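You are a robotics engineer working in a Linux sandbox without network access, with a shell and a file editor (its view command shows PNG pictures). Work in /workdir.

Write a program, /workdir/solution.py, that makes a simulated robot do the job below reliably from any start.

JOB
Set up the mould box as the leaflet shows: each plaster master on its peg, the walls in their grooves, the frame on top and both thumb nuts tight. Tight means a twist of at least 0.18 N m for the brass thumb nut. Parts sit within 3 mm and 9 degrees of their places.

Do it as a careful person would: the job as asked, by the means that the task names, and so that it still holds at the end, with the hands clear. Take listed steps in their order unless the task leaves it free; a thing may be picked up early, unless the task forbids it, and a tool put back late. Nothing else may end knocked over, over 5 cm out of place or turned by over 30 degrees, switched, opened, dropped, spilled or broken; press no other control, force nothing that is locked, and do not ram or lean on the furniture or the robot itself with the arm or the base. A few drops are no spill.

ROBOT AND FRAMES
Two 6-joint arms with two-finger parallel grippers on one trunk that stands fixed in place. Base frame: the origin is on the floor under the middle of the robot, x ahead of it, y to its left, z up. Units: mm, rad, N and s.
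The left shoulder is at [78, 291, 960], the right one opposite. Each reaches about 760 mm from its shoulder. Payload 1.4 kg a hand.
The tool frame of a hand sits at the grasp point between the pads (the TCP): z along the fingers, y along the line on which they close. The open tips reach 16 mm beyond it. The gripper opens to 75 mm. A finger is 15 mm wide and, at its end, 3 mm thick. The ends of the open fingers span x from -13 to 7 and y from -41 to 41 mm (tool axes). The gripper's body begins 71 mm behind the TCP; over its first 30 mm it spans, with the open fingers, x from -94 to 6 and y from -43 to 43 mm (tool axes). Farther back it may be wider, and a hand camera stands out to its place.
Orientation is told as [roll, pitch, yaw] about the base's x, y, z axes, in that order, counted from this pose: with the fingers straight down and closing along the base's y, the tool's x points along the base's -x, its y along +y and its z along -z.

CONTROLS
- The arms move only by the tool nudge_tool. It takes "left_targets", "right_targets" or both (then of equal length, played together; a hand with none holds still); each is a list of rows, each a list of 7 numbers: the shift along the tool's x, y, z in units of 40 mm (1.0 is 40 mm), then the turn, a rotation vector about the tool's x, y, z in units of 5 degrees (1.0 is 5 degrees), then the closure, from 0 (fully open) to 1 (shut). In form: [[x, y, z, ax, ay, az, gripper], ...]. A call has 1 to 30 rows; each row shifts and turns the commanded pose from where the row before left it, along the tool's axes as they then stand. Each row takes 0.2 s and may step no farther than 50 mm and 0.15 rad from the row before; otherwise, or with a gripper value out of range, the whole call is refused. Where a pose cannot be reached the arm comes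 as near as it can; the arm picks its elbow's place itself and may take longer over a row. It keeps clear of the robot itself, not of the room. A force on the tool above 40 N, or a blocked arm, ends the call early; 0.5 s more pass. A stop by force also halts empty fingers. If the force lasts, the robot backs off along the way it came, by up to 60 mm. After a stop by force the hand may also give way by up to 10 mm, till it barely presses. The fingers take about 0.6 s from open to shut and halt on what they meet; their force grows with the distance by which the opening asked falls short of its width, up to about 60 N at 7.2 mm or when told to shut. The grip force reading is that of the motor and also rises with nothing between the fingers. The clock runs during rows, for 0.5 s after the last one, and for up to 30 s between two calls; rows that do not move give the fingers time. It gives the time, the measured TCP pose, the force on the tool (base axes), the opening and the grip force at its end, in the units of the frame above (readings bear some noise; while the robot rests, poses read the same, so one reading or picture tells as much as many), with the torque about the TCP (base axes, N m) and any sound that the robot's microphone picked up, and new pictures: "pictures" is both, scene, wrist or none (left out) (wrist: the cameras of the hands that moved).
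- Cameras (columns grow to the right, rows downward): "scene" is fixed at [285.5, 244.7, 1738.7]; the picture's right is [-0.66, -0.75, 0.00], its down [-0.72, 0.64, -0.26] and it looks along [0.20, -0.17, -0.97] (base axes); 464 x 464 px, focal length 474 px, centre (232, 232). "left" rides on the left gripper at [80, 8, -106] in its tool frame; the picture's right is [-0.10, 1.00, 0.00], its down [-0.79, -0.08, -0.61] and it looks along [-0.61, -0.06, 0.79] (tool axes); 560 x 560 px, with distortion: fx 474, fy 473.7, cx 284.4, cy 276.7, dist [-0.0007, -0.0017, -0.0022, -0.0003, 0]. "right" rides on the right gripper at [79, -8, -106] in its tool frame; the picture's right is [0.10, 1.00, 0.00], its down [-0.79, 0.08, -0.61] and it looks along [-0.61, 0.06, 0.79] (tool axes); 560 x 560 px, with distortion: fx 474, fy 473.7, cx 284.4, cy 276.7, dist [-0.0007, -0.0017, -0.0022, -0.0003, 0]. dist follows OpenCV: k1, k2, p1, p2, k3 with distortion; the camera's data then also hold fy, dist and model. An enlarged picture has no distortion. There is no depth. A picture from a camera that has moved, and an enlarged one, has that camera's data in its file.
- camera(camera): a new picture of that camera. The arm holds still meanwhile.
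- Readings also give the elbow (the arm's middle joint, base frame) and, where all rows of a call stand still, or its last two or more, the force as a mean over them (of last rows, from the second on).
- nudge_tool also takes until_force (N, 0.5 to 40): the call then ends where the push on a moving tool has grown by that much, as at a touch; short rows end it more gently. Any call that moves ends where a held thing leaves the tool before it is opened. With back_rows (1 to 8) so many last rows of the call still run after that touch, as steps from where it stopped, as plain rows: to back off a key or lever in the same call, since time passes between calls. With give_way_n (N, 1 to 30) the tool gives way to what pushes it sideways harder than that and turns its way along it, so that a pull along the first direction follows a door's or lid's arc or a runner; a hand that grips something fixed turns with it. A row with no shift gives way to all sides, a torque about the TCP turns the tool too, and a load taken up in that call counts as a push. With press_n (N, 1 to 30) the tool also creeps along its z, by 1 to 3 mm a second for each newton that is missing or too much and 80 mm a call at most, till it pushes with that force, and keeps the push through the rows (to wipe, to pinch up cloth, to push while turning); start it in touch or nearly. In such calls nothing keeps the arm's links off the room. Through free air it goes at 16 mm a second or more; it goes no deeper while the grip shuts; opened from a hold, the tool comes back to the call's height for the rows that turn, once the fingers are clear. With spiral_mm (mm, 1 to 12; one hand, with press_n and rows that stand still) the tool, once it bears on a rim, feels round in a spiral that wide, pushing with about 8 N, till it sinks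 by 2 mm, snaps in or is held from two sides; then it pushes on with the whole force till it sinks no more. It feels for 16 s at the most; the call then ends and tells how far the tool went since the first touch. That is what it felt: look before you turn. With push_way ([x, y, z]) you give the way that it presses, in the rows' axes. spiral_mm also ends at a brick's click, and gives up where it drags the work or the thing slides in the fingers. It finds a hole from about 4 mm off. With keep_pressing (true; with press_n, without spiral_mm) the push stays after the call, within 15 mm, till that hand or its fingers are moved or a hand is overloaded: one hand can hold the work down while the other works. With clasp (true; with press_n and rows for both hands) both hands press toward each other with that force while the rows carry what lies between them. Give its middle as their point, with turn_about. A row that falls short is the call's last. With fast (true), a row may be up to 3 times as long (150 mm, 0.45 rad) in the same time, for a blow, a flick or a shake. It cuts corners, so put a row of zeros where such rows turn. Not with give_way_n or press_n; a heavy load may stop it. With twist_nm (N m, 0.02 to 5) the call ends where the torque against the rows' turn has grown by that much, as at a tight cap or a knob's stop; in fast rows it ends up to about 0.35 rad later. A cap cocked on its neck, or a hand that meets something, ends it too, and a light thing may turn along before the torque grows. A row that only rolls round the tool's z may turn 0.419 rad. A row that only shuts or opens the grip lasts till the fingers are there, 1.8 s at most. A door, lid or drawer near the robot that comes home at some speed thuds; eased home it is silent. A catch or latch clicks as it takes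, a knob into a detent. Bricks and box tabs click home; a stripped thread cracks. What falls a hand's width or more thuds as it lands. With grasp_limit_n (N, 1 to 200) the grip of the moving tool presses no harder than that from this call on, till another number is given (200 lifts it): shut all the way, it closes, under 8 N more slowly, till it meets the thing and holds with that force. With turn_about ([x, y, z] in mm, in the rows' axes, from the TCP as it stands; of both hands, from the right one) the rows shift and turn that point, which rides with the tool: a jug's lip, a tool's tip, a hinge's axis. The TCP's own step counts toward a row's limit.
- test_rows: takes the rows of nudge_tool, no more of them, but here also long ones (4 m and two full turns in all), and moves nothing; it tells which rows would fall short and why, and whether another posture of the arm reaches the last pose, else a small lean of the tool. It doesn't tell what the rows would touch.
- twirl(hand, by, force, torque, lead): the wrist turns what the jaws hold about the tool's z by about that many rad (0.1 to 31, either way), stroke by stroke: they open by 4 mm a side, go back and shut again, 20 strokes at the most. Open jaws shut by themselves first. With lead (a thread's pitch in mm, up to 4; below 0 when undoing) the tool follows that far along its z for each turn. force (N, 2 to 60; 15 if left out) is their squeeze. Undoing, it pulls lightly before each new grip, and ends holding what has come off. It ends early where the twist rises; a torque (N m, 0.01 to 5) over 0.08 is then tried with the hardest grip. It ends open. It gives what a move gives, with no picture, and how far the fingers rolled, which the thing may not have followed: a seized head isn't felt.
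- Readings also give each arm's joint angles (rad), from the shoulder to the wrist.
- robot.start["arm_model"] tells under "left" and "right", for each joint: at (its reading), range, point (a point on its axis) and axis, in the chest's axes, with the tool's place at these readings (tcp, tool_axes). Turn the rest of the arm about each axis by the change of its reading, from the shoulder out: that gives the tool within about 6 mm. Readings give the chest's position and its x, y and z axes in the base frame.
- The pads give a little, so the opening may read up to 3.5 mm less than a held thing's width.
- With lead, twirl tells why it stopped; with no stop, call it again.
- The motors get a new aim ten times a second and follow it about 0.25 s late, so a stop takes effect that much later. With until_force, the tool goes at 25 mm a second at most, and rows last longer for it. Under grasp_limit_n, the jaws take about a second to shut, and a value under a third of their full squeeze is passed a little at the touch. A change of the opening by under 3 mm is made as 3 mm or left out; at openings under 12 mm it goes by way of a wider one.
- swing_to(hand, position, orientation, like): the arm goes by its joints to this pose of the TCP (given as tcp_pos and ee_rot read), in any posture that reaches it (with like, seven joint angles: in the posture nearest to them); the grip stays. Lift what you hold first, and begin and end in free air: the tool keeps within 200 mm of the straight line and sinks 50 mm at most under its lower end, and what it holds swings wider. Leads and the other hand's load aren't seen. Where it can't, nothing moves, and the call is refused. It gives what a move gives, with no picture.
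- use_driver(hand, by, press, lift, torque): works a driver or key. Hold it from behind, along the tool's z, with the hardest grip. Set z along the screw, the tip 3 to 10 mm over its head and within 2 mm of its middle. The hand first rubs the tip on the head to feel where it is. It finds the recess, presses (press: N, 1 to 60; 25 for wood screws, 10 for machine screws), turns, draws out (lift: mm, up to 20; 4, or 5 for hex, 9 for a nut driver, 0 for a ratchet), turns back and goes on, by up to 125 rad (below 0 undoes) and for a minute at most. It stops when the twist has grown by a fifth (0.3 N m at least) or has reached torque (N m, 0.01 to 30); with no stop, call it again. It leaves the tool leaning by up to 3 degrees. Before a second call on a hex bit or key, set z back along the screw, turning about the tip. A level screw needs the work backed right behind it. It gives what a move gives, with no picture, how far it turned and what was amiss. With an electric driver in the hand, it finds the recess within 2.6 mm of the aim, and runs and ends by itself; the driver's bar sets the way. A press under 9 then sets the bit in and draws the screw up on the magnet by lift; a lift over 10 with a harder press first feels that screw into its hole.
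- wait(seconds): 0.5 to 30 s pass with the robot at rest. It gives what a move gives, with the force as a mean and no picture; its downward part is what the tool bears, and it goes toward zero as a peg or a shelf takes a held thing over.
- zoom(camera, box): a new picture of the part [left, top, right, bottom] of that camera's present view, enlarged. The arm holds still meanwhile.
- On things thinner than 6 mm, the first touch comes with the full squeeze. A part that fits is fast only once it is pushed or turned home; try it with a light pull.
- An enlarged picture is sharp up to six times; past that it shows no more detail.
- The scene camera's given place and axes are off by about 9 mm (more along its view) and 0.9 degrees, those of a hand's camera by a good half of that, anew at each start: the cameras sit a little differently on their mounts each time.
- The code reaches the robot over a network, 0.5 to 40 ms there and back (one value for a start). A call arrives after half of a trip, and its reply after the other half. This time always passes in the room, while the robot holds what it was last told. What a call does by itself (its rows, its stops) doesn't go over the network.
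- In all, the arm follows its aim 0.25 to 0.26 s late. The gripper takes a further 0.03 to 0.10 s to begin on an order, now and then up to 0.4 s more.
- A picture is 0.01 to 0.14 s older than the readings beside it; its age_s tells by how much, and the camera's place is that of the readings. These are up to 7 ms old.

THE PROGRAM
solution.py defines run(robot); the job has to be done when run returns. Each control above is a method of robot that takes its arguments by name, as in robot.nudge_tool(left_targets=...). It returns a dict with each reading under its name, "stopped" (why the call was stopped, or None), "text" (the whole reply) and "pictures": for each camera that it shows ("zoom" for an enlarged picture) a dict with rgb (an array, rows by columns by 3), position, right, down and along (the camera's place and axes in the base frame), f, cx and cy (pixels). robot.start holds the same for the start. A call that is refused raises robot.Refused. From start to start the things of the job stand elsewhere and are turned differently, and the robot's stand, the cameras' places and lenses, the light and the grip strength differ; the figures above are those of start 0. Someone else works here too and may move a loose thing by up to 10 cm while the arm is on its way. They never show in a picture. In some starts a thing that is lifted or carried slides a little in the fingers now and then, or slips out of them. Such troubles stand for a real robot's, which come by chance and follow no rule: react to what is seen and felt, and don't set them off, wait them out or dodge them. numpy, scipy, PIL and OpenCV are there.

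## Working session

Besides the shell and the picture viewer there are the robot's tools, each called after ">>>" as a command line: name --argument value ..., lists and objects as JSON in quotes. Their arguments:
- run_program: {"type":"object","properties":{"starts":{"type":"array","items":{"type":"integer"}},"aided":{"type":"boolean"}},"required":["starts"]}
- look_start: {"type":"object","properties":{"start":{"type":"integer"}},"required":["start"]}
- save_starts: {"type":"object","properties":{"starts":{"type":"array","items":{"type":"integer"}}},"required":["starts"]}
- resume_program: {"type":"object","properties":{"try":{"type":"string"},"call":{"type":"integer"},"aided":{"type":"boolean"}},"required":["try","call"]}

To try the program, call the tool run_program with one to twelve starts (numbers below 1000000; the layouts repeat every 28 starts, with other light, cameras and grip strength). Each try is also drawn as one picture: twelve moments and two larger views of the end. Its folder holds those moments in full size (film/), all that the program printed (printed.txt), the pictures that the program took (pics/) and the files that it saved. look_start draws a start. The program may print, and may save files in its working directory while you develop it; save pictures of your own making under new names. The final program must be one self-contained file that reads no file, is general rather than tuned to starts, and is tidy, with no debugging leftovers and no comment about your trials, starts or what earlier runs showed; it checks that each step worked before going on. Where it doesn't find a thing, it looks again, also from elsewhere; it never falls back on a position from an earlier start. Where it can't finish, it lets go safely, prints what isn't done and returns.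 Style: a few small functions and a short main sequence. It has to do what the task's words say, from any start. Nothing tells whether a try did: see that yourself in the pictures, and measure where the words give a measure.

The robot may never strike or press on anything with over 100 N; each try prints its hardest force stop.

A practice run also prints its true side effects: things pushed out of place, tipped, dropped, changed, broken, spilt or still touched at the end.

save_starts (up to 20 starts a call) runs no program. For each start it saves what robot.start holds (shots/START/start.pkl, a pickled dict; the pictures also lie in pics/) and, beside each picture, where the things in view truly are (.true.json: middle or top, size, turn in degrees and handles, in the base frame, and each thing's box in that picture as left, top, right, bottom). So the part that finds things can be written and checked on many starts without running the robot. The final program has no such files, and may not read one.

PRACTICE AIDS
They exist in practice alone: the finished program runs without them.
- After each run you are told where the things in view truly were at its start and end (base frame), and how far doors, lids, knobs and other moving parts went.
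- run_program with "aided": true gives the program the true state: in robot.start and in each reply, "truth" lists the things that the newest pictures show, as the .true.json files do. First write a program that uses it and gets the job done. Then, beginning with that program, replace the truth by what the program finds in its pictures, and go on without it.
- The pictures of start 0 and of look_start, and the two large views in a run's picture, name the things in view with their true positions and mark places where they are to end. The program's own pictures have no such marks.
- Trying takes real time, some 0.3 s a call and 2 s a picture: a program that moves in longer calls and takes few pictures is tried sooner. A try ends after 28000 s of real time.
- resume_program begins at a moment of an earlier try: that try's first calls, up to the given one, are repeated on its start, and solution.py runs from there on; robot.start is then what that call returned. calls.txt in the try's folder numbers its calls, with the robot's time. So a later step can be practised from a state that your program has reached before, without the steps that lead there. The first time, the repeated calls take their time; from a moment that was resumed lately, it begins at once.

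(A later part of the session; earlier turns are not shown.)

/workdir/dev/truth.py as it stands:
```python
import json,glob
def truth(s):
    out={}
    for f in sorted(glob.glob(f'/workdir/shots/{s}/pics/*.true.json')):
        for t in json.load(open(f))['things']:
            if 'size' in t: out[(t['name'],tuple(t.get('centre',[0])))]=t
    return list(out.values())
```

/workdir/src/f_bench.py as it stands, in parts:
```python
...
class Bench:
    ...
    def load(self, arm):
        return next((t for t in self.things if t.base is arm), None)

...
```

```bash
cd /workdir; cat src/h_skills.py src/i_main.py src/dbg.py dev/build.sh dev/e14.py dev/k.sh dev/o.py dev/ed.py
```

```text
# ---------------------------------------------------------------- seeing from near by

STANDING = (5, 5, 0, 0, 0, 0.1)
IN_HAND = (1.0, 0.3, 1.5, 0.008, 0.03, 0.015)
SLID = (5, 0.3, 6, 0.008, 0.2, 0.015)


def levelled(T, z):
    return flat(*T[:2, 3], yaw_of(T), z)


def sight(bench, view, thing, reach, spread=STANDING):
    """Corrects a thing's pose by a view; tells whether it shows there."""
    about = thing.base.T @ pose(PAD) if thing.base in bench.arms else None
    T, score = fit(thing.shape, thing.T, [view], spread, reach, bench.solids(thing), about)
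    note(" load" if about is not None else " sight", thing.name, gap(thing.T, T)[:3], np.degrees(gap(thing.T, T)[3:]), "s", score, versus(Thing(thing.name, thing.shape, T)))  #dbg
    show(view, [(thing.shape, T)], bench.solids(thing))  #dbg
    if score > thing.shape.least:
        thing.put(T, thing.base)
    return score > thing.shape.least


def expect(holds, otherwise):
    if not holds:
        raise Trouble(otherwise)


def check_load(bench, arm, view):
    """Makes sure that the hand still holds its load, and finds out how it lies in the fingers."""
    thing = bench.load(arm)
    expect(arm.width > thing.width - 3, f"the {thing.name} slipped out of the fingers")
    if sight(bench, view, thing, 2.5, IN_HAND):
        return
    pad = arm.tool @ pose(PAD)
    guesses = [nudged(pad, [x, 0, z, 0, turn, 0]) @ inv(pad) @ thing.T
               for x in (0, -5, 5) for z in (0, 5, 10) for turn in (0, -0.2, 0.2, -0.4, 0.4)]
    T, score = max((fit(thing.shape, T, [view], SLID, 5, bench.solids(thing), pad) for T in guesses), key=lambda f: f[1])
    note(" SLID", gap(thing.T, T)[:3], np.degrees(gap(thing.T, T)[3:]), "s", score)  #dbg
    if score > thing.shape.least + 0.1:
        thing.put(T, arm)


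# ---------------------------------------------------------------- picking and placing

def grasp(bench, plan, force):
    """Shuts the fingers on a thing where it stands."""
    thing, arm, g = plan.thing, plan.arm, plan.grip
    note("GRASP", thing.name, arm.name, "cost", plan.cost, "at", thing.T[:2, 3], "lean", np.arccos(-g.T[2, 2]), "to", plan.goal[:2, 3])  #dbg
    thing.put(plan.start, thing.base)
    bench.park(bench.other(arm))
    arm.closure = 0.0
    bench.carry(arm, raised(thing.T @ g.T, 55))
    expect(sight(bench, arm.look(), thing, 6), f"the {thing.name} is not where it was")
    points, T = bench.points(thing), thing.T @ g.T
    extra = max(g.extra * np.array([1, 0.8, 0.6]), key=lambda e: min(room_above(points, T, g.width + e), e / 2 + 0.1))
    height = next((h for h in (11, 18, 25) if clearance(points, raised(T, h), g.width + extra) > 7), 32)
    arm.closure = 1 - min(g.width + extra, JAW) / JAW
    arm.go(raised(T, height))
    arm.settle(raised(T, height), PAD, (1.5, 4.0, 0.03), 3)
    if not sight(bench, arm.look(), thing, 3):
        note("  unseen")  #dbg
    arm.settle(raised(thing.T @ g.T, height - 2), PAD, (min(extra / 7, 1.8), 4.0, 0.025), 4)
    arm.go(raised(thing.T @ g.T, 1), 6)
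    arm.settle(thing.T @ g.T, PAD, (1.8, 1.3, 0.03), 3)
    miss = inv(arm.tool @ pose(PAD)) @ thing.T @ g.T @ pose(PAD)
    arm.grip(0, grasp_limit_n=force)
    note("  grasp miss", miss[:3, 3], np.degrees(rotvec(miss[:3, :3])), "extra", extra)  #dbg
    expect(abs(arm.width - g.width) < 3.5, f"the fingers missed the {thing.name}")
    thing.width = arm.width
    squared = pose(PAD + miss[:3, 3] * [1, 0, 1], rot(rotvec(miss[:3, :3]) * [0, 1, 0]))
    return squared @ pose(-PAD) @ inv(g.held)


def pick(bench, plan):
    """Takes a thing and lifts it a little."""
    thing, arm = plan.thing, plan.arm
    thing.local, thing.base = grasp(bench, plan, 25 if thing.shape in SMALL_SHAPES else 45), arm
    arm.go(raised(arm.tool, 24), 12)
    check_load(bench, arm, arm.look())


def let_go(arm, thing, T, base=None, extra=RELEASE):
    """Eases the arm, opens the fingers and lifts them off."""
    thing.put(T, base)
    arm.play([arm.q])
    arm.grip(arm.width + extra + 0.5)
    arm.go(raised(arm.tool, 40), 14)


def put_down(bench, plan):
    """Stands the load on the table."""
    thing, arm = plan.thing, plan.arm
    bench.carry(arm, raised(plan.goal @ inv(thing.local), 22))
    check_load(bench, arm, arm.look())
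    arm.go(raised(plan.goal @ inv(thing.local), 8))
    arm.settle(raised(plan.goal @ inv(thing.local), 6), thing.local[:3, 3], (6, 4, 0.03), 2)
    arm.go(raised(levelled(thing.T, TABLE) @ inv(thing.local), -3), 4, False)
    note("  put at height", thing.T[2, 3] - TABLE)  #dbg
    let_go(arm, thing, levelled(thing.T, TABLE), extra=12)


def slide(bench, plan, body):
    """Slides a body over the table."""
    arm = plan.arm
    grasp(bench, plan, 55)
    held, whole = inv(body.T) @ arm.tool, gap(body.T, plan.goal)
    poses = slides(body.T, plan.goal, int(norm(whole[:3]) / 12 + abs(whole[5]) / 0.1) + 3)
    arm.follow([arm.towards(T @ held) for T in poses[1:]], False)
    note("  slid; miss", gap(arm.tool, plan.goal @ held)[:3], np.degrees(gap(arm.tool, plan.goal @ held)[3:]), "F", arm.push)  #dbg
    let_go(arm, body, levelled(arm.tool @ inv(held), TABLE), extra=min(plan.grip.extra, 12))
    arm.grip(JAW)
    expect(sight(bench, arm.look(), plan.thing, 6), f"the {body.name} did not come along")


# ---------------------------------------------------------------- seating

RIMS = {SHORT_WALL: WALL_TOP, LONG_WALL: PLATE_TOP, FRAME: STUD_TOP, NUT: STUD_TOP}


def off_seat(bench, thing, seat):
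    """The shift and the turn of a thing from its seat."""
    return gap(np.eye(4), inv(bench.plate.T @ seat) @ thing.T)


def height_over(bench, thing, seat):
    """How high the highest corner of a thing's foot is over its seat."""
    foot = np.c_[oblong(*thing.shape.size[:2]), np.zeros(4)]
    return at(inv(bench.plate.T @ seat) @ thing.T, foot)[:, 2].max()


def observe(bench, arm, reach=3):
    view = arm.look()
    check_load(bench, arm, view)
    return sight(bench, view, bench.plate, reach)


def lower_in(bench, arm, seat):
    """Lowers the load past the rim of its seat, stirring where it catches."""
    thing = bench.load(arm)
    rim = RIMS.get(thing.shape, PEG_TOP) - seat[2, 3]

    def goal(height):
        return raised(bench.plate.T @ seat, height) @ inv(thing.local)

    bench.carry(arm, goal(rim + 30))
    expect(observe(bench, arm, 6), "the plate is not where it was")
    for attempt in range(6):
        arm.go(goal(rim + 7))
        observe(bench, arm)
        arm.settle(goal(rim + 3), thing.local[:3, 3], (0.5, 1.3, 0.01), 5)
        note("  before", off_seat(bench, thing, seat)[:3], np.degrees(off_seat(bench, thing, seat)[3:]))  #dbg
        arm.go(goal(rim - 5.5), 3, False)
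        note("  landed", off_seat(bench, thing, seat)[:3], np.degrees(off_seat(bench, thing, seat)[3:]), rim - height_over(bench, thing, seat))  #dbg
        if height_over(bench, thing, seat) > rim - 3.5:
            arm.stir(goal(rim - 5.5), 0.035 + 0.005 * attempt)
        observe(bench, arm)
        note("  TRY", attempt, thing.name, off_seat(bench, thing, seat)[:3], np.degrees(off_seat(bench, thing, seat)[3:]), "depth", rim - height_over(bench, thing, seat), "F", arm.push[:3])  #dbg
        if height_over(bench, thing, seat) < rim - 2.8:
            return goal
    arm.go(goal(rim + 25))
    raise Trouble(f"the {thing.name} would not go in")


def seat_part(bench, plan, seat):
    thing, arm = plan.thing, plan.arm
    turned = inv(bench.plate.T) @ plan.goal
    pick(bench, plan)
    checkpoint(bench, "picked " + thing.name)  #dbg
    goal = lower_in(bench, arm, turned)
    arm.go(goal(-4), 6, False)
    if height_over(bench, thing, turned) > 2.5:
        note("  stuck at", height_over(bench, thing, turned))  #dbg
        arm.stir(goal(-4), 0.03)
    note("  down", off_seat(bench, thing, turned)[:3], np.degrees(off_seat(bench, thing, turned)[3:]), "F", arm.push[:3])  #dbg
    let_go(arm, thing, bench.plate.T @ turned, bench.plate)
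    view = arm.look()
    sight(bench, view, bench.plate, 4)
    seen = sight(bench, view, thing, 3, (1.5, 1.5, 1.5, 0.03, 0.03, 0.05))
    note("SEATED", thing.name, seen, off_seat(bench, thing, turned)[:3], np.degrees(off_seat(bench, thing, turned)[3:]))  #dbg
    thing.seat = seat


# ---------------------------------------------------------------- the job

def relay(bench, plan):
    expect(plan.arm, "a part is out of reach")
    pick(bench, plan)
    put_down(bench, plan)


def drag(bench, body, planner, plate=None):
    """Takes the small things out of a body's way and slides it."""
    plan, in_the_way = planner()
    for _ in SMALL:
        if in_the_way:
            thing = min(in_the_way, key=lambda t: t.T[0, 3])
            seat = next(seat for shape, seat in bench.open_seats() if shape is thing.shape)
            goal = (plan.goal if body is bench.plate else bench.plate.T) @ seat
            relay(bench, relay_plan(bench, thing, goal, [(body.shape, T) for T in slides(body.T, plan.goal)]))
            plan, in_the_way = planner()
    expect(plan.arm and not in_the_way, f"the {body.name} can't be moved")
    slide(bench, plan, body)


def slide_holder(bench, distance):
    before = bench.holder.T
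    drag(bench, bench.holder, lambda: holder_plan(bench, distance))
    bench.pulled -= (inv(before) @ bench.holder.T)[1, 3]


def bring_plate(bench):
    """Slides the plate to where the hands reach it well, unless it stands there."""
    for _ in range(3):
        if seating_cost(bench, bench.plate.T) < station_plan(bench)[0].cost + 2:
            return
        drag(bench, bench.plate, lambda: station_plan(bench))


def fetch(bench, shape, seat):
    """Brings a part of this shape within reach of one grip from its seat, and returns that plan."""
    parts = [t for t in bench.loose() if t.shape is shape]
    if shape is SHORT_WALL and len(parts) == 1 and parts[0].base is bench.holder and bench.pulled > 15:
        slide_holder(bench, bench.pulled)
    if shape is SHORT_WALL and bench.pulled > 15:
        parts = [max(parts, key=lambda t: t.T[0, 3])]
    for _ in range(3):
        plan = cheapest(direct_plan(bench, t, bench.plate.T @ seat) for t in parts)
        if plan.cost < (HOPELESS if shape is FRAME else 10):
            break
        detour = relay_plan(bench, plan.thing, bench.plate.T @ seat)
        if holder_too_far(bench) > 25 and (plan.thing.base is bench.holder or not detour.arm):
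            slide_holder(bench, -holder_too_far(bench))
        elif plan.cost > HOPELESS or shape in SMALL_SHAPES and detour.cost < plan.cost:
            relay(bench, detour)
    plan = cheapest(direct_plan(bench, t, bench.plate.T @ seat) for t in parts)
    expect(plan.cost < HOPELESS, f"the {plan.thing.name} is out of reach")
    return plan
import pickle, time
np.set_printoptions(precision=1, suppress=True, linewidth=220)
_LOG = open("log.txt", "w")
_V = []
_MOVES = []
_ROBOT = []
def note(*a):
    f = lambda x: round(float(x), 2) if isinstance(x, (float, np.floating)) else "(" + ",".join("%g" % (round(float(v), 1) + 0) for v in x) + ")" if isinstance(x, np.ndarray) and x.ndim == 1 else x
    print("%d" % _ROBOT[0].calls if _ROBOT else "", *map(f, a), file=_LOG, flush=True)
def keep_view(arm, view, before, found):
    n = len(_V); _V.append(1); view.n = n
    cv2.imwrite(f"v{n:03d}.png", view.rgb[:, :, ::-1])
    pickle.dump(dict(K=view.K, dist=view.dist, T=view.T, name=arm.name, q=arm.q, width=arm.width, tool=arm.tool, mount=arm.mount, told=arm.told,
                     found=found is not None, truth=_ROBOT[0].truth if _ROBOT else None), open(f"v{n:03d}.pkl", "wb"))
    g = gap(before, view.T)
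    if view.f < 500: note(" VIEW", n, "" if found else "NOGRID", gap(before @ inv(arm.mount), arm.tool)[:3])
class Spy:
    def __init__(s, robot):
        s.robot, s.calls, s.t, s.start, s.Refused = robot, 0, robot.start["t"], robot.start, robot.Refused
        s.truth = robot.start.get("truth"); _ROBOT[:] = [s]
    def __getattr__(s, name):
        def call(**k):
            r = getattr(s.robot, name)(**k); s.calls += 1; s.t = r.get("t", s.t)
            if r.get("truth") and r.get("pictures"): s.truth = r["truth"]
            odd = [l for l in r["text"].split("\n") if not l.startswith(("left_", "right_", "t:", "chest", "truth", "stops so far")) and "joints allow" not in l]
            if name not in ("camera", "zoom") and (odd or r.get("stopped")): note("TEXT", name, odd)
            return r
        return call
def truly(name, k=0):
    t = [t for t in _ROBOT[0].truth or [] if name in t["name"]]
    return t[k] if len(t) > k else None

import os, sys
def save(b, name):
    shapes = {id(v): k for k, v in globals().items() if isinstance(v, Shape)}
    ref = lambda o: None if o is None else o.name if isinstance(o, Arm) else b.things.index(o)
    st = dict(arms=[{k: v for k, v in a.__dict__.items() if k != "robot"} for a in b.arms],
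              things=[(t.name, shapes[id(t.shape)], t.local, ref(t.base), {k: v for k, v in t.__dict__.items() if k not in ("name", "shape", "local", "base")}) for t in b.things],
              rest={k: v for k, v in b.__dict__.items() if isinstance(v, (np.ndarray, float))}, named={k: b.things.index(v) for k, v in b.__dict__.items() if isinstance(v, Thing)}, calls=_ROBOT[0].calls)
    pickle.dump(st, open(f"ck_{_ROBOT[0].calls}.pkl", "wb")); note("CHECKPOINT", name); pickle.dump(_MOVES, open("moves.pkl", "wb"))
def restore(robot, path):
    st = pickle.load(open(path, "rb")); b = Bench.__new__(Bench); b.arms = []
    for d in st["arms"]:
        a = Arm.__new__(Arm); a.lead, a.kick = 0.8 * STICTION, STICTION.copy(); a.__dict__.update(d); a.robot = robot; b.arms.append(a)
    b.arms = b.left, b.right = tuple(b.arms); b.pulled = 0.0; b.__dict__.update(st["rest"])
    b.things = [Thing(n, globals()[s], T) for n, s, T, _, _ in st["things"]]
    for t, (*_, r, extra) in zip(b.things, st["things"]):
        t.base = None if r is None else getattr(b, r) if isinstance(r, str) else b.things[r]; t.__dict__.update(extra)
        if t.seat is not None: t.seat = next(s for sh, s in SEATS if sh is t.shape and np.allclose(s, t.seat))
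    for k, i in st["named"].items(): setattr(b, k, b.things[i])
    if robot: robot.calls = st["calls"]
    return b
def show(view, items, solids=()):
    pickle.dump([([k for k, v in globals().items() if v is sh][0], T, visible_edges(sh, T, view, solids)) for sh, T in items], open(f"o{view.n:03d}_{len(os.listdir('.'))}.pkl", "wb"))
def versus(thing):
    key = {"plate": "plate", "long wall": "long mould", "short wall": "short mould", "column": "column", "frame": "clamping"}.get(thing.name, thing.name)
    c = [t for t in _ROBOT[0].truth or [] if key in t["name"] and "centre" in t]
    if not c: return "-"
    mid = at(thing.T, [0, 0, thing.shape.size[2] / 2]) - [-12.3, 15.3, 0]
    t = min(c, key=lambda t: norm(mid - t["centre"]))
    return "T[%.1f,%.1f,%.1f y%.0f t%s]" % (*(mid - t["centre"]), np.degrees(wrap(yaw_of(thing.T) - np.radians(t.get("yaw", 0)), thing.shape.period)), t.get("tilt"))
def here(): return os.getcwd().split("start")[-1].split("_")[0]
def checkpoint(b,name): save(b,name)
#!/bin/bash
# build.sh [experiment file] : dev build with logging;  build.sh final : the clean program
cd /workdir
if [ "$1" = final ]; then cat src/[a-z]_*.py | grep -v '#dbg$' > solution.py
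else cat src/[a-z]_*.py src/dbg.py $1 > solution.py; fi
python3 -m py_compile solution.py && rm -rf __pycache__
def run(robot):
    robot=Spy(robot);b=Bench(robot);b.survey();save(b,'survey')
    try:
        bring_plate(b);save(b,'plate')
        for shape,seat in SEATS[:9]:
            seat_part(b,fetch(b,shape,seat),seat);save(b,'seated')
    except Trouble as t: note('TROUBLE',str(t));print(t)
#!/bin/bash
# k.sh run [from to] : key lines, or all lines between two calls
d=$(ls -d /workdir/runs/$1* | head -1)
if [ -z "$2" ]; then grep -E "GRASP|TRY|SEATED|TROUBLE|TEXT|STOP|SLID|stuck|unseen|slid;|NOGRID|NUT|RECOVER" $d/log.txt | cut -c1-${W:-150}
else awk -v a=$2 -v b=$3 '$1>=a && $1<=b' $d/log.txt | grep -v -E "${X:-pulse|CHECK}" | cut -c1-${W:-150}; fi
# o.py run cols size n[:k[:which]] ... : views with the fitted edges; k = enlargement round fit number which
exec(open('/workdir/dev/lib.py').read())
R=glob.glob('/workdir/runs/'+sys.argv[1])[0];S=int(sys.argv[3]);ims=[]
for a in sys.argv[4:]:
    n,k,w=(a.split(':')+['1','-1'][len(a.split(':'))-1:])[:3];n,k,w=int(n),float(k),int(w);v=load(R,n)
    it=[x for f in sorted(glob.glob(f'{R}/o{n:03d}_*.pkl'),key=lambda f:int(f.split('_')[-1][:-4])) for x in pickle.load(open(f,'rb'))]
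    P=[v.project(at(T,globals()[s].edges[m[:len(globals()[s].edges)] if len(m)==len(globals()[s].edges) else slice(None),0])) for s,T,m in it]
    b=int(560/k);c=np.median(P[w],0) if P and len(P[w]) else np.array([280,200]);o=(c-b/2).astype(int).clip(0,560-b)
    im=cv2.resize(v.rgb[o[1]:o[1]+b,o[0]:o[0]+b,::-1],(S,S),interpolation=cv2.INTER_CUBIC if S>b else cv2.INTER_AREA)
    for j,p in enumerate(P):
        for q in (p-o+.5)*S/b-.5: cv2.circle(im,tuple((q*16).round().astype(int).tolist()),12,[(0,0,255),(0,255,0),(255,0,255),(0,255,255)][j%4],-1,cv2.LINE_AA,4)
    cv2.putText(im,str(n),(4,16),0,.55,(0,255,255),1);ims.append(im)
tile(ims,int(sys.argv[2]))
def sub(path,old,new):
    path='/workdir/src/'+path;s=open(path).read();assert s.count(old)>=1,(path,old);open(path,'w').write(s.replace(old,new))
def between(path,a,b,new):
    path='/workdir/src/'+path;s=open(path).read();i=s.index(a);j=s.index(b,i+1) if b else len(s);open(path,'w').write(s[:i]+new+s[j:])
```

```bash
cd /workdir; ls runs | tail -30; ls dev; cat dev/lib.py dev/sim.py dev/t2.py dev/t4.py; ls runs/021_start21 | head -20; cat runs/021_start21/printed.txt | head
```

```text
011_start8
011_start9
012_start13
012_start14
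012_start15
012_start16
012_start17
012_start18
012_start19
012_start2
012_start20
012_start22
012_start4
012_start6
013_start0
013_start6
014_start10
014_start21
014_start24
014_start26
015_start26
016_start0
017_start24
018_start24
019_start26
020_start26
021_start20
021_start21
021_start3
021_start5
base0.py
build.sh
e1.py
e10.py
e11.py
e12.py
e13.py
e14.py
e2.py
e3.py
e4.py
e5.py
e6.py
e7.py
e8.py
e9.py
ed.py
grid.py
k.sh
kin.py
lay.py
lay2.py
lib.py
m.py
m2.py
meas.py
mont.py
o.py
pl.py
rect.py
sim.py
st.py
t1.py
t10.py
t11.py
t2.py
t3.py
t4.py
t5.py
t6.py
t7.py
t8.py
t9.py
tfind.py
truth.py
import sys,glob,pickle,cv2,numpy as np,os,time
exec(''.join(open(f).read() for f in sorted(glob.glob('/workdir/src/[a-z]_*.py'))))
np.set_printoptions(precision=2, suppress=True, linewidth=200)
def note(*a): pass
def load(R,n):
    d=pickle.load(open(f'{R}/v{n:03d}.pkl','rb'));K=d['K'];T=d['T']
    v=View(dict(rgb=cv2.imread(f'{R}/v{n:03d}.png')[:,:,::-1].copy(),f=K[0,0],fy=K[1,1],cx=K[0,2]+.5,cy=K[1,2]+.5,dist=d['dist'],position=T[:3,3],right=T[:3,0],down=T[:3,1],along=T[:3,2]))
    v.d=d;v.n=n;v.width=d['width'];return v
def tri(obs):
    A=np.zeros((3,3));b=np.zeros(3);L=[]
    for v,p in obs:
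        d=v.T[:3,:3]@v.rays([p])[0];d/=norm(d);M=np.eye(3)-np.outer(d,d);A+=M;b+=M@v.T[:3,3];L.append((M,v.T[:3,3]))
    X=np.linalg.solve(A,b);return X,np.array([norm(M@(X-c)) for M,c in L])
def rect(v,T,x0,x1,y0,y1,s):
    X,Y=np.meshgrid(np.arange(x0,x1,1/s),np.arange(y1,y0,-1/s))
    P=at(T,np.stack([X,Y,0*X],-1));u=v.project(P)
    return cv2.remap(v.rgb,u.astype('f4'),None,cv2.INTER_CUBIC)[:,:,::-1].copy()
sys.path.insert(0,'/workdir/dev')
from pl import *

def overlay(v,items,solids=(),box=None,k=1):
    im=v.rgb[:,:,::-1].copy();o=np.zeros(2)
    if box is not None:
        o=np.array(box[:2]).astype(int).clip(0,560-box[2]);im=im[o[1]:o[1]+box[2],o[0]:o[0]+box[2]]
    im=cv2.resize(im,None,fx=k,fy=k,interpolation=cv2.INTER_CUBIC)
    for sh,T in items:
        for q in (v.project(at(T,sh.edges[visible_edges(sh,T,v,solids),0]))-o+.5)*k-.5: cv2.circle(im,tuple((q*16).round().astype(int).tolist()),10,(0,0,255),-1,cv2.LINE_AA,4)
    return im
def dbg_funcs():
    src=open('/workdir/src/dbg.py').read();a=src.index('def restore');b=src.index('def show')
    exec(src[a:b],globals())
dbg_funcs();_MOVES=[]
# a bench from the true state, without a robot
exec(open('/workdir/dev/lib.py').read());exec(open('/workdir/dev/truth.py').read())
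OFF=np.array([-12.3,15.3])
def ideal(name):
    a=Arm.__new__(Arm);a.name=name;a.side=1 if name=='left' else -1;a.error=np.zeros(15);a.error[6:8]=OFF;a.width=75.;a.q=a.joints(downward((240,380*a.side,960),0))[0];return a
def bench_of(s):
    b=Bench.__new__(Bench);b.arms=b.left,b.right=ideal('left'),ideal('right');b.things=[];tr=truth(s)
    def P(t,z=TABLE): return flat(*(t['centre'][:2]+OFF),np.radians(t.get('yaw',0)),z)
    def F(k): return [t for t in tr if k in t['name']]
    b.plate=b.add('plate',PLATE,P(F('plate')[0]))
    fr=(F('clamping')+F('rest'))[0];b.add('rest',REST,P(fr));b.frame=b.add('frame',FRAME,P(fr,TABLE+14))
    W=F('mould wall');pl=np.array([t['centre'][:2] for t in W])+OFF;L=np.array(['long' in t['name'] for t in W]);x,y=pl[L].mean(0)-pl[~L].mean(0)
    b.holder=b.add('holder',HOLDER,flat(*pl.mean(0),np.arctan2(-x,y)))
    for t,l in zip(W,L): w=b.add('long wall' if l else 'short wall',LONG_WALL if l else SHORT_WALL,flat(*(t['centre'][:2]+OFF),np.arctan2(-x,y),TABLE+5));w.put(w.T,b.holder)
    for k,(n,sh) in zip(('wall block','double step','column','floor sq','nut'),SMALL):
        for t in F(k): b.add(n,sh,P(t))
    near=min(t.T[0,3] for t in b.things);b.mat=np.array([[300 if near>335 else 250 if near>285 else 200,-440],[750,610.]])
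    far=max(t.T[0,3]+t.shape.size[1] for t in b.things);b.leaflet=flat(max(far+15,b.mat[0,0]+360),170);b.fixed=np.r_[TRUNK,at(b.leaflet,LEAFLET)]
    return b
exec(open('/workdir/dev/sim.py').read())
def d(T): return '(%d,%d,%d)'%(*T[:2,3],np.degrees(yaw_of(T)))
def lean(g): return round(float(np.arccos(-g.T[2,2])),2)
def nm(t): return ''.join(w[0] for w in t.name.split())
def relay(b,t,goal,keep=()):
    p=relay_plan(b,t,goal,keep)
    if not p.arm: out.append('NORELAY '+nm(t));return False
    out.append('%s>%s%s%s'%(nm(t),p.arm.name[0],' l%g'%lean(p.grip) if lean(p.grip)>.7 else '',' c%.0f'%p.cost if p.cost>8 else ''));t.put(p.goal);return True
def drag(b,body,p,sw,G):
    if not p.arm: out.append('NODRAG');return False
    if sw:
        keep=[(body.shape,T) for T in slides(body.T,p.goal)]
        t=min(sw,key=lambda t:t.T[0,3]);return relay(b,t,G@next(s for sh,s in b.open_seats() if sh is t.shape),keep)
    out.append('DRAG %s %s%s c%.0f'%(nm(body),p.arm.name[0],d(p.goal) if body is b.plate else '%.0f'%norm(gap(body.T,p.goal)[:3]),p.cost));body.put(p.goal);return True
for s in map(int,sys.argv[1:]):
    t0=time.time();b=bench_of(s);out=[]
    for _ in range(8):
        now=seating_cost(b,b.plate.T)
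        if now<4: break
        p,sw=station_plan(b)
        if p.cost>now-2: out.append('stay %.0f vs %.0f'%(now,p.cost));break
        if not drag(b,b.plate,p,sw,p.goal): break
    home=b.holder.T
    for sh,seat in SEATS:
        for _ in range(5):
            p=cheapest(direct_plan(b,t,b.plate.T@seat) for t in b.loose() if t.shape is sh);t=p.thing
            if p.cost<(9 if sh is LONG_WALL else 20 if sh not in SMALL_SHAPES else 10): break
            if sh in SMALL_SHAPES and relay(b,t,b.plate.T@seat): continue
            far=norm(b.holder.T[:2,3]-(48,315))-395
            if far<15 or not drag(b,b.holder,*holder_plan(b,-far),b.plate.T): break
        if p.cost>6 : out.append('%s:%s%.0f%s'%(nm(t),p.arm.name[0].upper(),p.cost,' LEAN%g'%lean(p.grip) if lean(p.grip) else ''))
        t.put(p.goal,b.plate);t.seat=seat
    print(s,'%.0fs'%(time.time()-t0),'; '.join(out),flush=True)
# refit on saved views: t4.py run ckcall view... 
exec(open('/workdir/dev/lib.py').read())
R=glob.glob('/workdir/runs/'+sys.argv[1])[0];b=restore(None,f'{R}/ck_{sys.argv[2]}.pkl');ims=[]
tr=[t for t in load(R,int(sys.argv[3])).d['truth'] if 'plate' in t['name']]
for n in map(int,sys.argv[3:]):
    v=load(R,n);v.hide_hand(v.d['mount'],v.width);arm=getattr(b,v.d['name'])
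    t=b.load(arm);it=[]
    if t:
        arm.error=arm.error*0;arm.q=inverse(v.d['tool'],arm.side)[0]
        T,s=b.fit(t,t.T,[v],IN_HAND,2.5);print(n,'load',gap(t.T,T)[:3],np.degrees(gap(t.T,T)[3:]),round(s,2),end=' ');it.append((t,T))
    T,s=b.fit(b.plate,b.plate.T,[v],STANDING,4);print(n,'plate',gap(b.plate.T,T)[:2],np.degrees(gap(b.plate.T,T)[5]).round(2),round(s,2))
    im=overlay(v,[(PLATE,T)],b.solids(b.plate))
    for x in b.things:
        if x.base is b.plate and x.shape not in SMALL_SHAPES or x is t:
            U=it[0][1] if x is t else T@x.local
            for q in v.project(at(U,x.shape.edges[visible_edges(x.shape,U,v,b.solids(x)),0])): cv2.circle(im,tuple(q.round().astype(int).tolist()),1,(0,255,0) if x is t else (0,255,255),-1)
    ims.append(im)
tile(ims,4)
calls.txt
ck_106.pkl
ck_122.pkl
ck_132.pkl
ck_144.pkl
ck_155.pkl
ck_168.pkl
ck_177.pkl
ck_192.pkl
ck_201.pkl
ck_215.pkl
ck_224.pkl
ck_241.pkl
ck_42.pkl
ck_57.pkl
ck_67.pkl
ck_80.pkl
film
film.png
log.txt
the short wall is not where it was
```

View /workdir/start0/pics/000_scene.png

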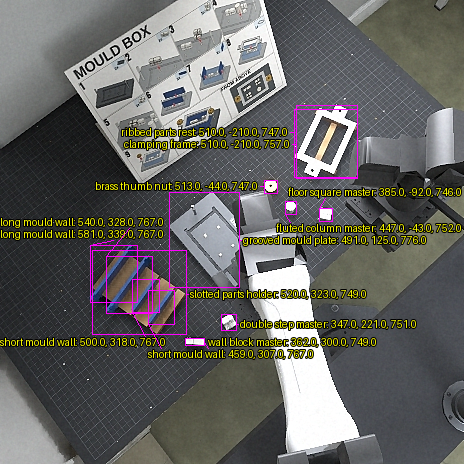

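```bash
cd /workdir; dev/k.sh 021_start21; python3 -c "
import json;d=json.load(open('shots/0/pics/000_scene.true.json')) if __import__('os').path.exists('shots/0/pics/000_scene.true.json') else None
print(json.dumps(d)[:3500])"
```

```text
14  VIEW 6 NOGRID (0,0,0)
42 GRASP plate left cost 2.36 at (296.8,168) lean 0.0 to (320,120)
52   slid; miss (2.5,-3.3,-0.8) (-0.1,-0.3,0.2) F (-0.7,1.6,0.7,-0.2,0,-0.1)
57 GRASP wall block left cost 3.27 at (222.7,523) lean 0.0 to (348.3,117.6)
75   TRY 0 wall block (-0.1,0.8,0.5) (0.3,-0.2,0.1) depth 5.39 F (0.2,-1,-0.8)
80 SEATED wall block True (-0.2,0.6,0.6) (-0.6,-0.4,0.5)
80 GRASP double step left cost 5.97 at (375.4,557.9) lean 0.45 to (328,292)
97 GRASP double step left cost 3.16 at (322.9,291.6) lean 0.0 to (296.4,102.2)
117   TRY 0 double step (0.3,0.5,-0.9) (0.2,0,-0.2) depth 6.84 F (-1.2,0.3,2.4)
122 SEATED double step True (0.2,0.1,-0.1) (0.2,0,-0.1)
122 GRASP column left cost 1.23 at (471.2,234.1) lean 0.0 to (289.4,135.7)
132  SLID (0,-4.4,-6.6) (-25.8,-0.4,0.2) s 0.64
139   TRY 0 column (-0.3,0.2,0.1) (0.1,-0.2,0.2) depth 5.83 F (-0.6,-0.1,-1)
144 SEATED column True (1.2,0.7,0) (0.1,0,-0.1)
144 GRASP floor square left cost 3.09 at (257.6,-46.5) lean 0.0 to (339.5,149.5)
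163   TRY 0 floor square (0,0.2,0.4) (0,0,0.1) depth 5.57 F (0.7,0.2,0.5)
168 SEATED floor square True (-0.2,0.2,-0.2) (0,0,-0.1)
168 GRASP long wall left cost 3.38 at (399.9,400.8) lean 0.0 to (330.6,88.4)
187   TRY 0 long wall (-0.6,0.2,0.6) (0.1,0.2,0) depth 5.16 F (0.9,-0.2,-0.8)
192 SEATED long wall True (0,0.1,-0.1) (-0.1,0.1,-0.1)
192 GRASP long wall left cost 5.4 at (440.9,392) lean 0.0 to (305.6,162.4)
210   TRY 0 long wall (1,0,0.3) (0.1,-0.1,-0.1) depth 5.63 F (-0.6,0.4,0.7)
215 SEATED long wall True (0.3,-0.1,0.5) (0.1,0.2,0)
215 GRASP short wall left cost 4.94 at (317.9,419.1) lean 0.0 to (373.9,144.5)
236   TRY 0 short wall (0.1,0.5,38.1) (0.1,-0.3,0.1) depth 5.72 F (0.1,-0.1,-0.5)
241 SEATED short wall True (-0.6,-0.1,-0.5) (-0.2,-0.2,0.3)
241 GRASP short wall left cost 21.22 at (358.9,410) lean 0.0 to (280,276)
244 TROUBLE the short wall is not where it was
{"time_s": 0.0, "things": [{"name": "grooved mould plate", "centre": [491.0, 125.0, 776.0], "size": [196.0, 124.0, 72.0], "yaw": 0.0, "tilt": 0, "foot_top_z": [740.0, 812.0], "box": [169, 192, 239, 287]}, {"name": "wall block master", "centre": [362.0, 300.0, 749.0], "size": [38.0, 13.0, 19.0], "yaw": -133.0, "tilt": 0, "foot_top_z": [740.0, 759.0], "box": [185, 338, 204, 345]}, {"name": "double step master", "centre": [347.0, 221.0, 751.0], "size": [25.0, 25.0, 22.0], "yaw": -102.0, "tilt": 0, "foot_top_z": [740.0, 762.0], "box": [221, 314, 236, 330]}, {"name": "fluted column master", "centre": [447.0, -43.0, 752.0], "size": [21.0, 21.0, 24.0], "yaw": -168.0, "tilt": 0, "foot_top_z": [740.0, 764.0], "box": [285, 201, 296, 214]}, {"name": "floor square master", "centre": [385.0, -92.0, 746.0], "size": [25.0, 25.0, 12.0], "yaw": -52.0, "tilt": 0, "foot_top_z": [740.0, 752.0], "box": [319, 208, 332, 221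]}, {"name": "long mould wall", "centre": [581.0, 339.0, 767.0], "size": [136.0, 6.0, 44.0], "yaw": -75.0, "tilt": 0, "foot_top_z": [745.0, 789.0], "box": [90, 245, 137, 302]}, {"name": "short mould wall", "centre": [500.0, 318.0, 767.0], "size": [76.0, 6.0, 44.0], "yaw": -75.0, "tilt": 0, "foot_top_z": [745.0, 789.0], "box": [132, 279, 159, 312]}, {"name": "long mould wall", "centre": [540.0, 328.0, 767.0], "size": [136.0, 6.0, 44.0], "yaw": -75.0, "tilt": 0, "foot_top_z": [745.0, 789.0], "box": [106, 256, 152, 313]}, {"name": "short mould wall", "centre": [459.0, 307.0, 767.0], "size": [76.0, 6.0, 44.0], "yaw": -75.0, "tilt": 0, "foot_top_z": [745.0, 789.0], "box": [148, 290, 174, 324]}, {"name": "clamping frame", "centre": [510.0, -210.0, 757.0], "size": [184.0, 92.0, 6.0], "yaw": -66.0, "tilt": 0, "foot_top_z": [754.0, 760.0], "box": [296, 105, 357, 178]}, {"name": "brass thumb nut", "centre": [364.0, 26.0, 747.0], "size": [27.0, 27.0, 15.0], "yaw": -3.0, "tilt": 0, "foot_top_z": [740.0, 755.0]}, {"name": "brass thumb nut", "centre": [513.0, -44.0, 747.0], "size": [27.0, 27.0, 15.0], "yaw": 148.0, "tilt": 0, "foot_top_z": [740.0, 755.0], "box": [264, 180, 277, 193]}, {"name": "slotted parts holder", "centre": [520.0, 323.0, 749.0], "size": [100.0, 170.0, 19.0], "yaw": -75.0, "tilt": 0, "foot_top_z": [740.0, 759.0], "box": [92, 250, 186, 334]}, {"name": "ribbed parts rest", "centre": [510.0, -210.0, 747.0], "size": [132.0, 100.0, 14.0], "yaw": -66.0, "tilt": 0, "foot_top_z": [740.0, 754.0], "box": [294, 109, 357, 177]}]}
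```

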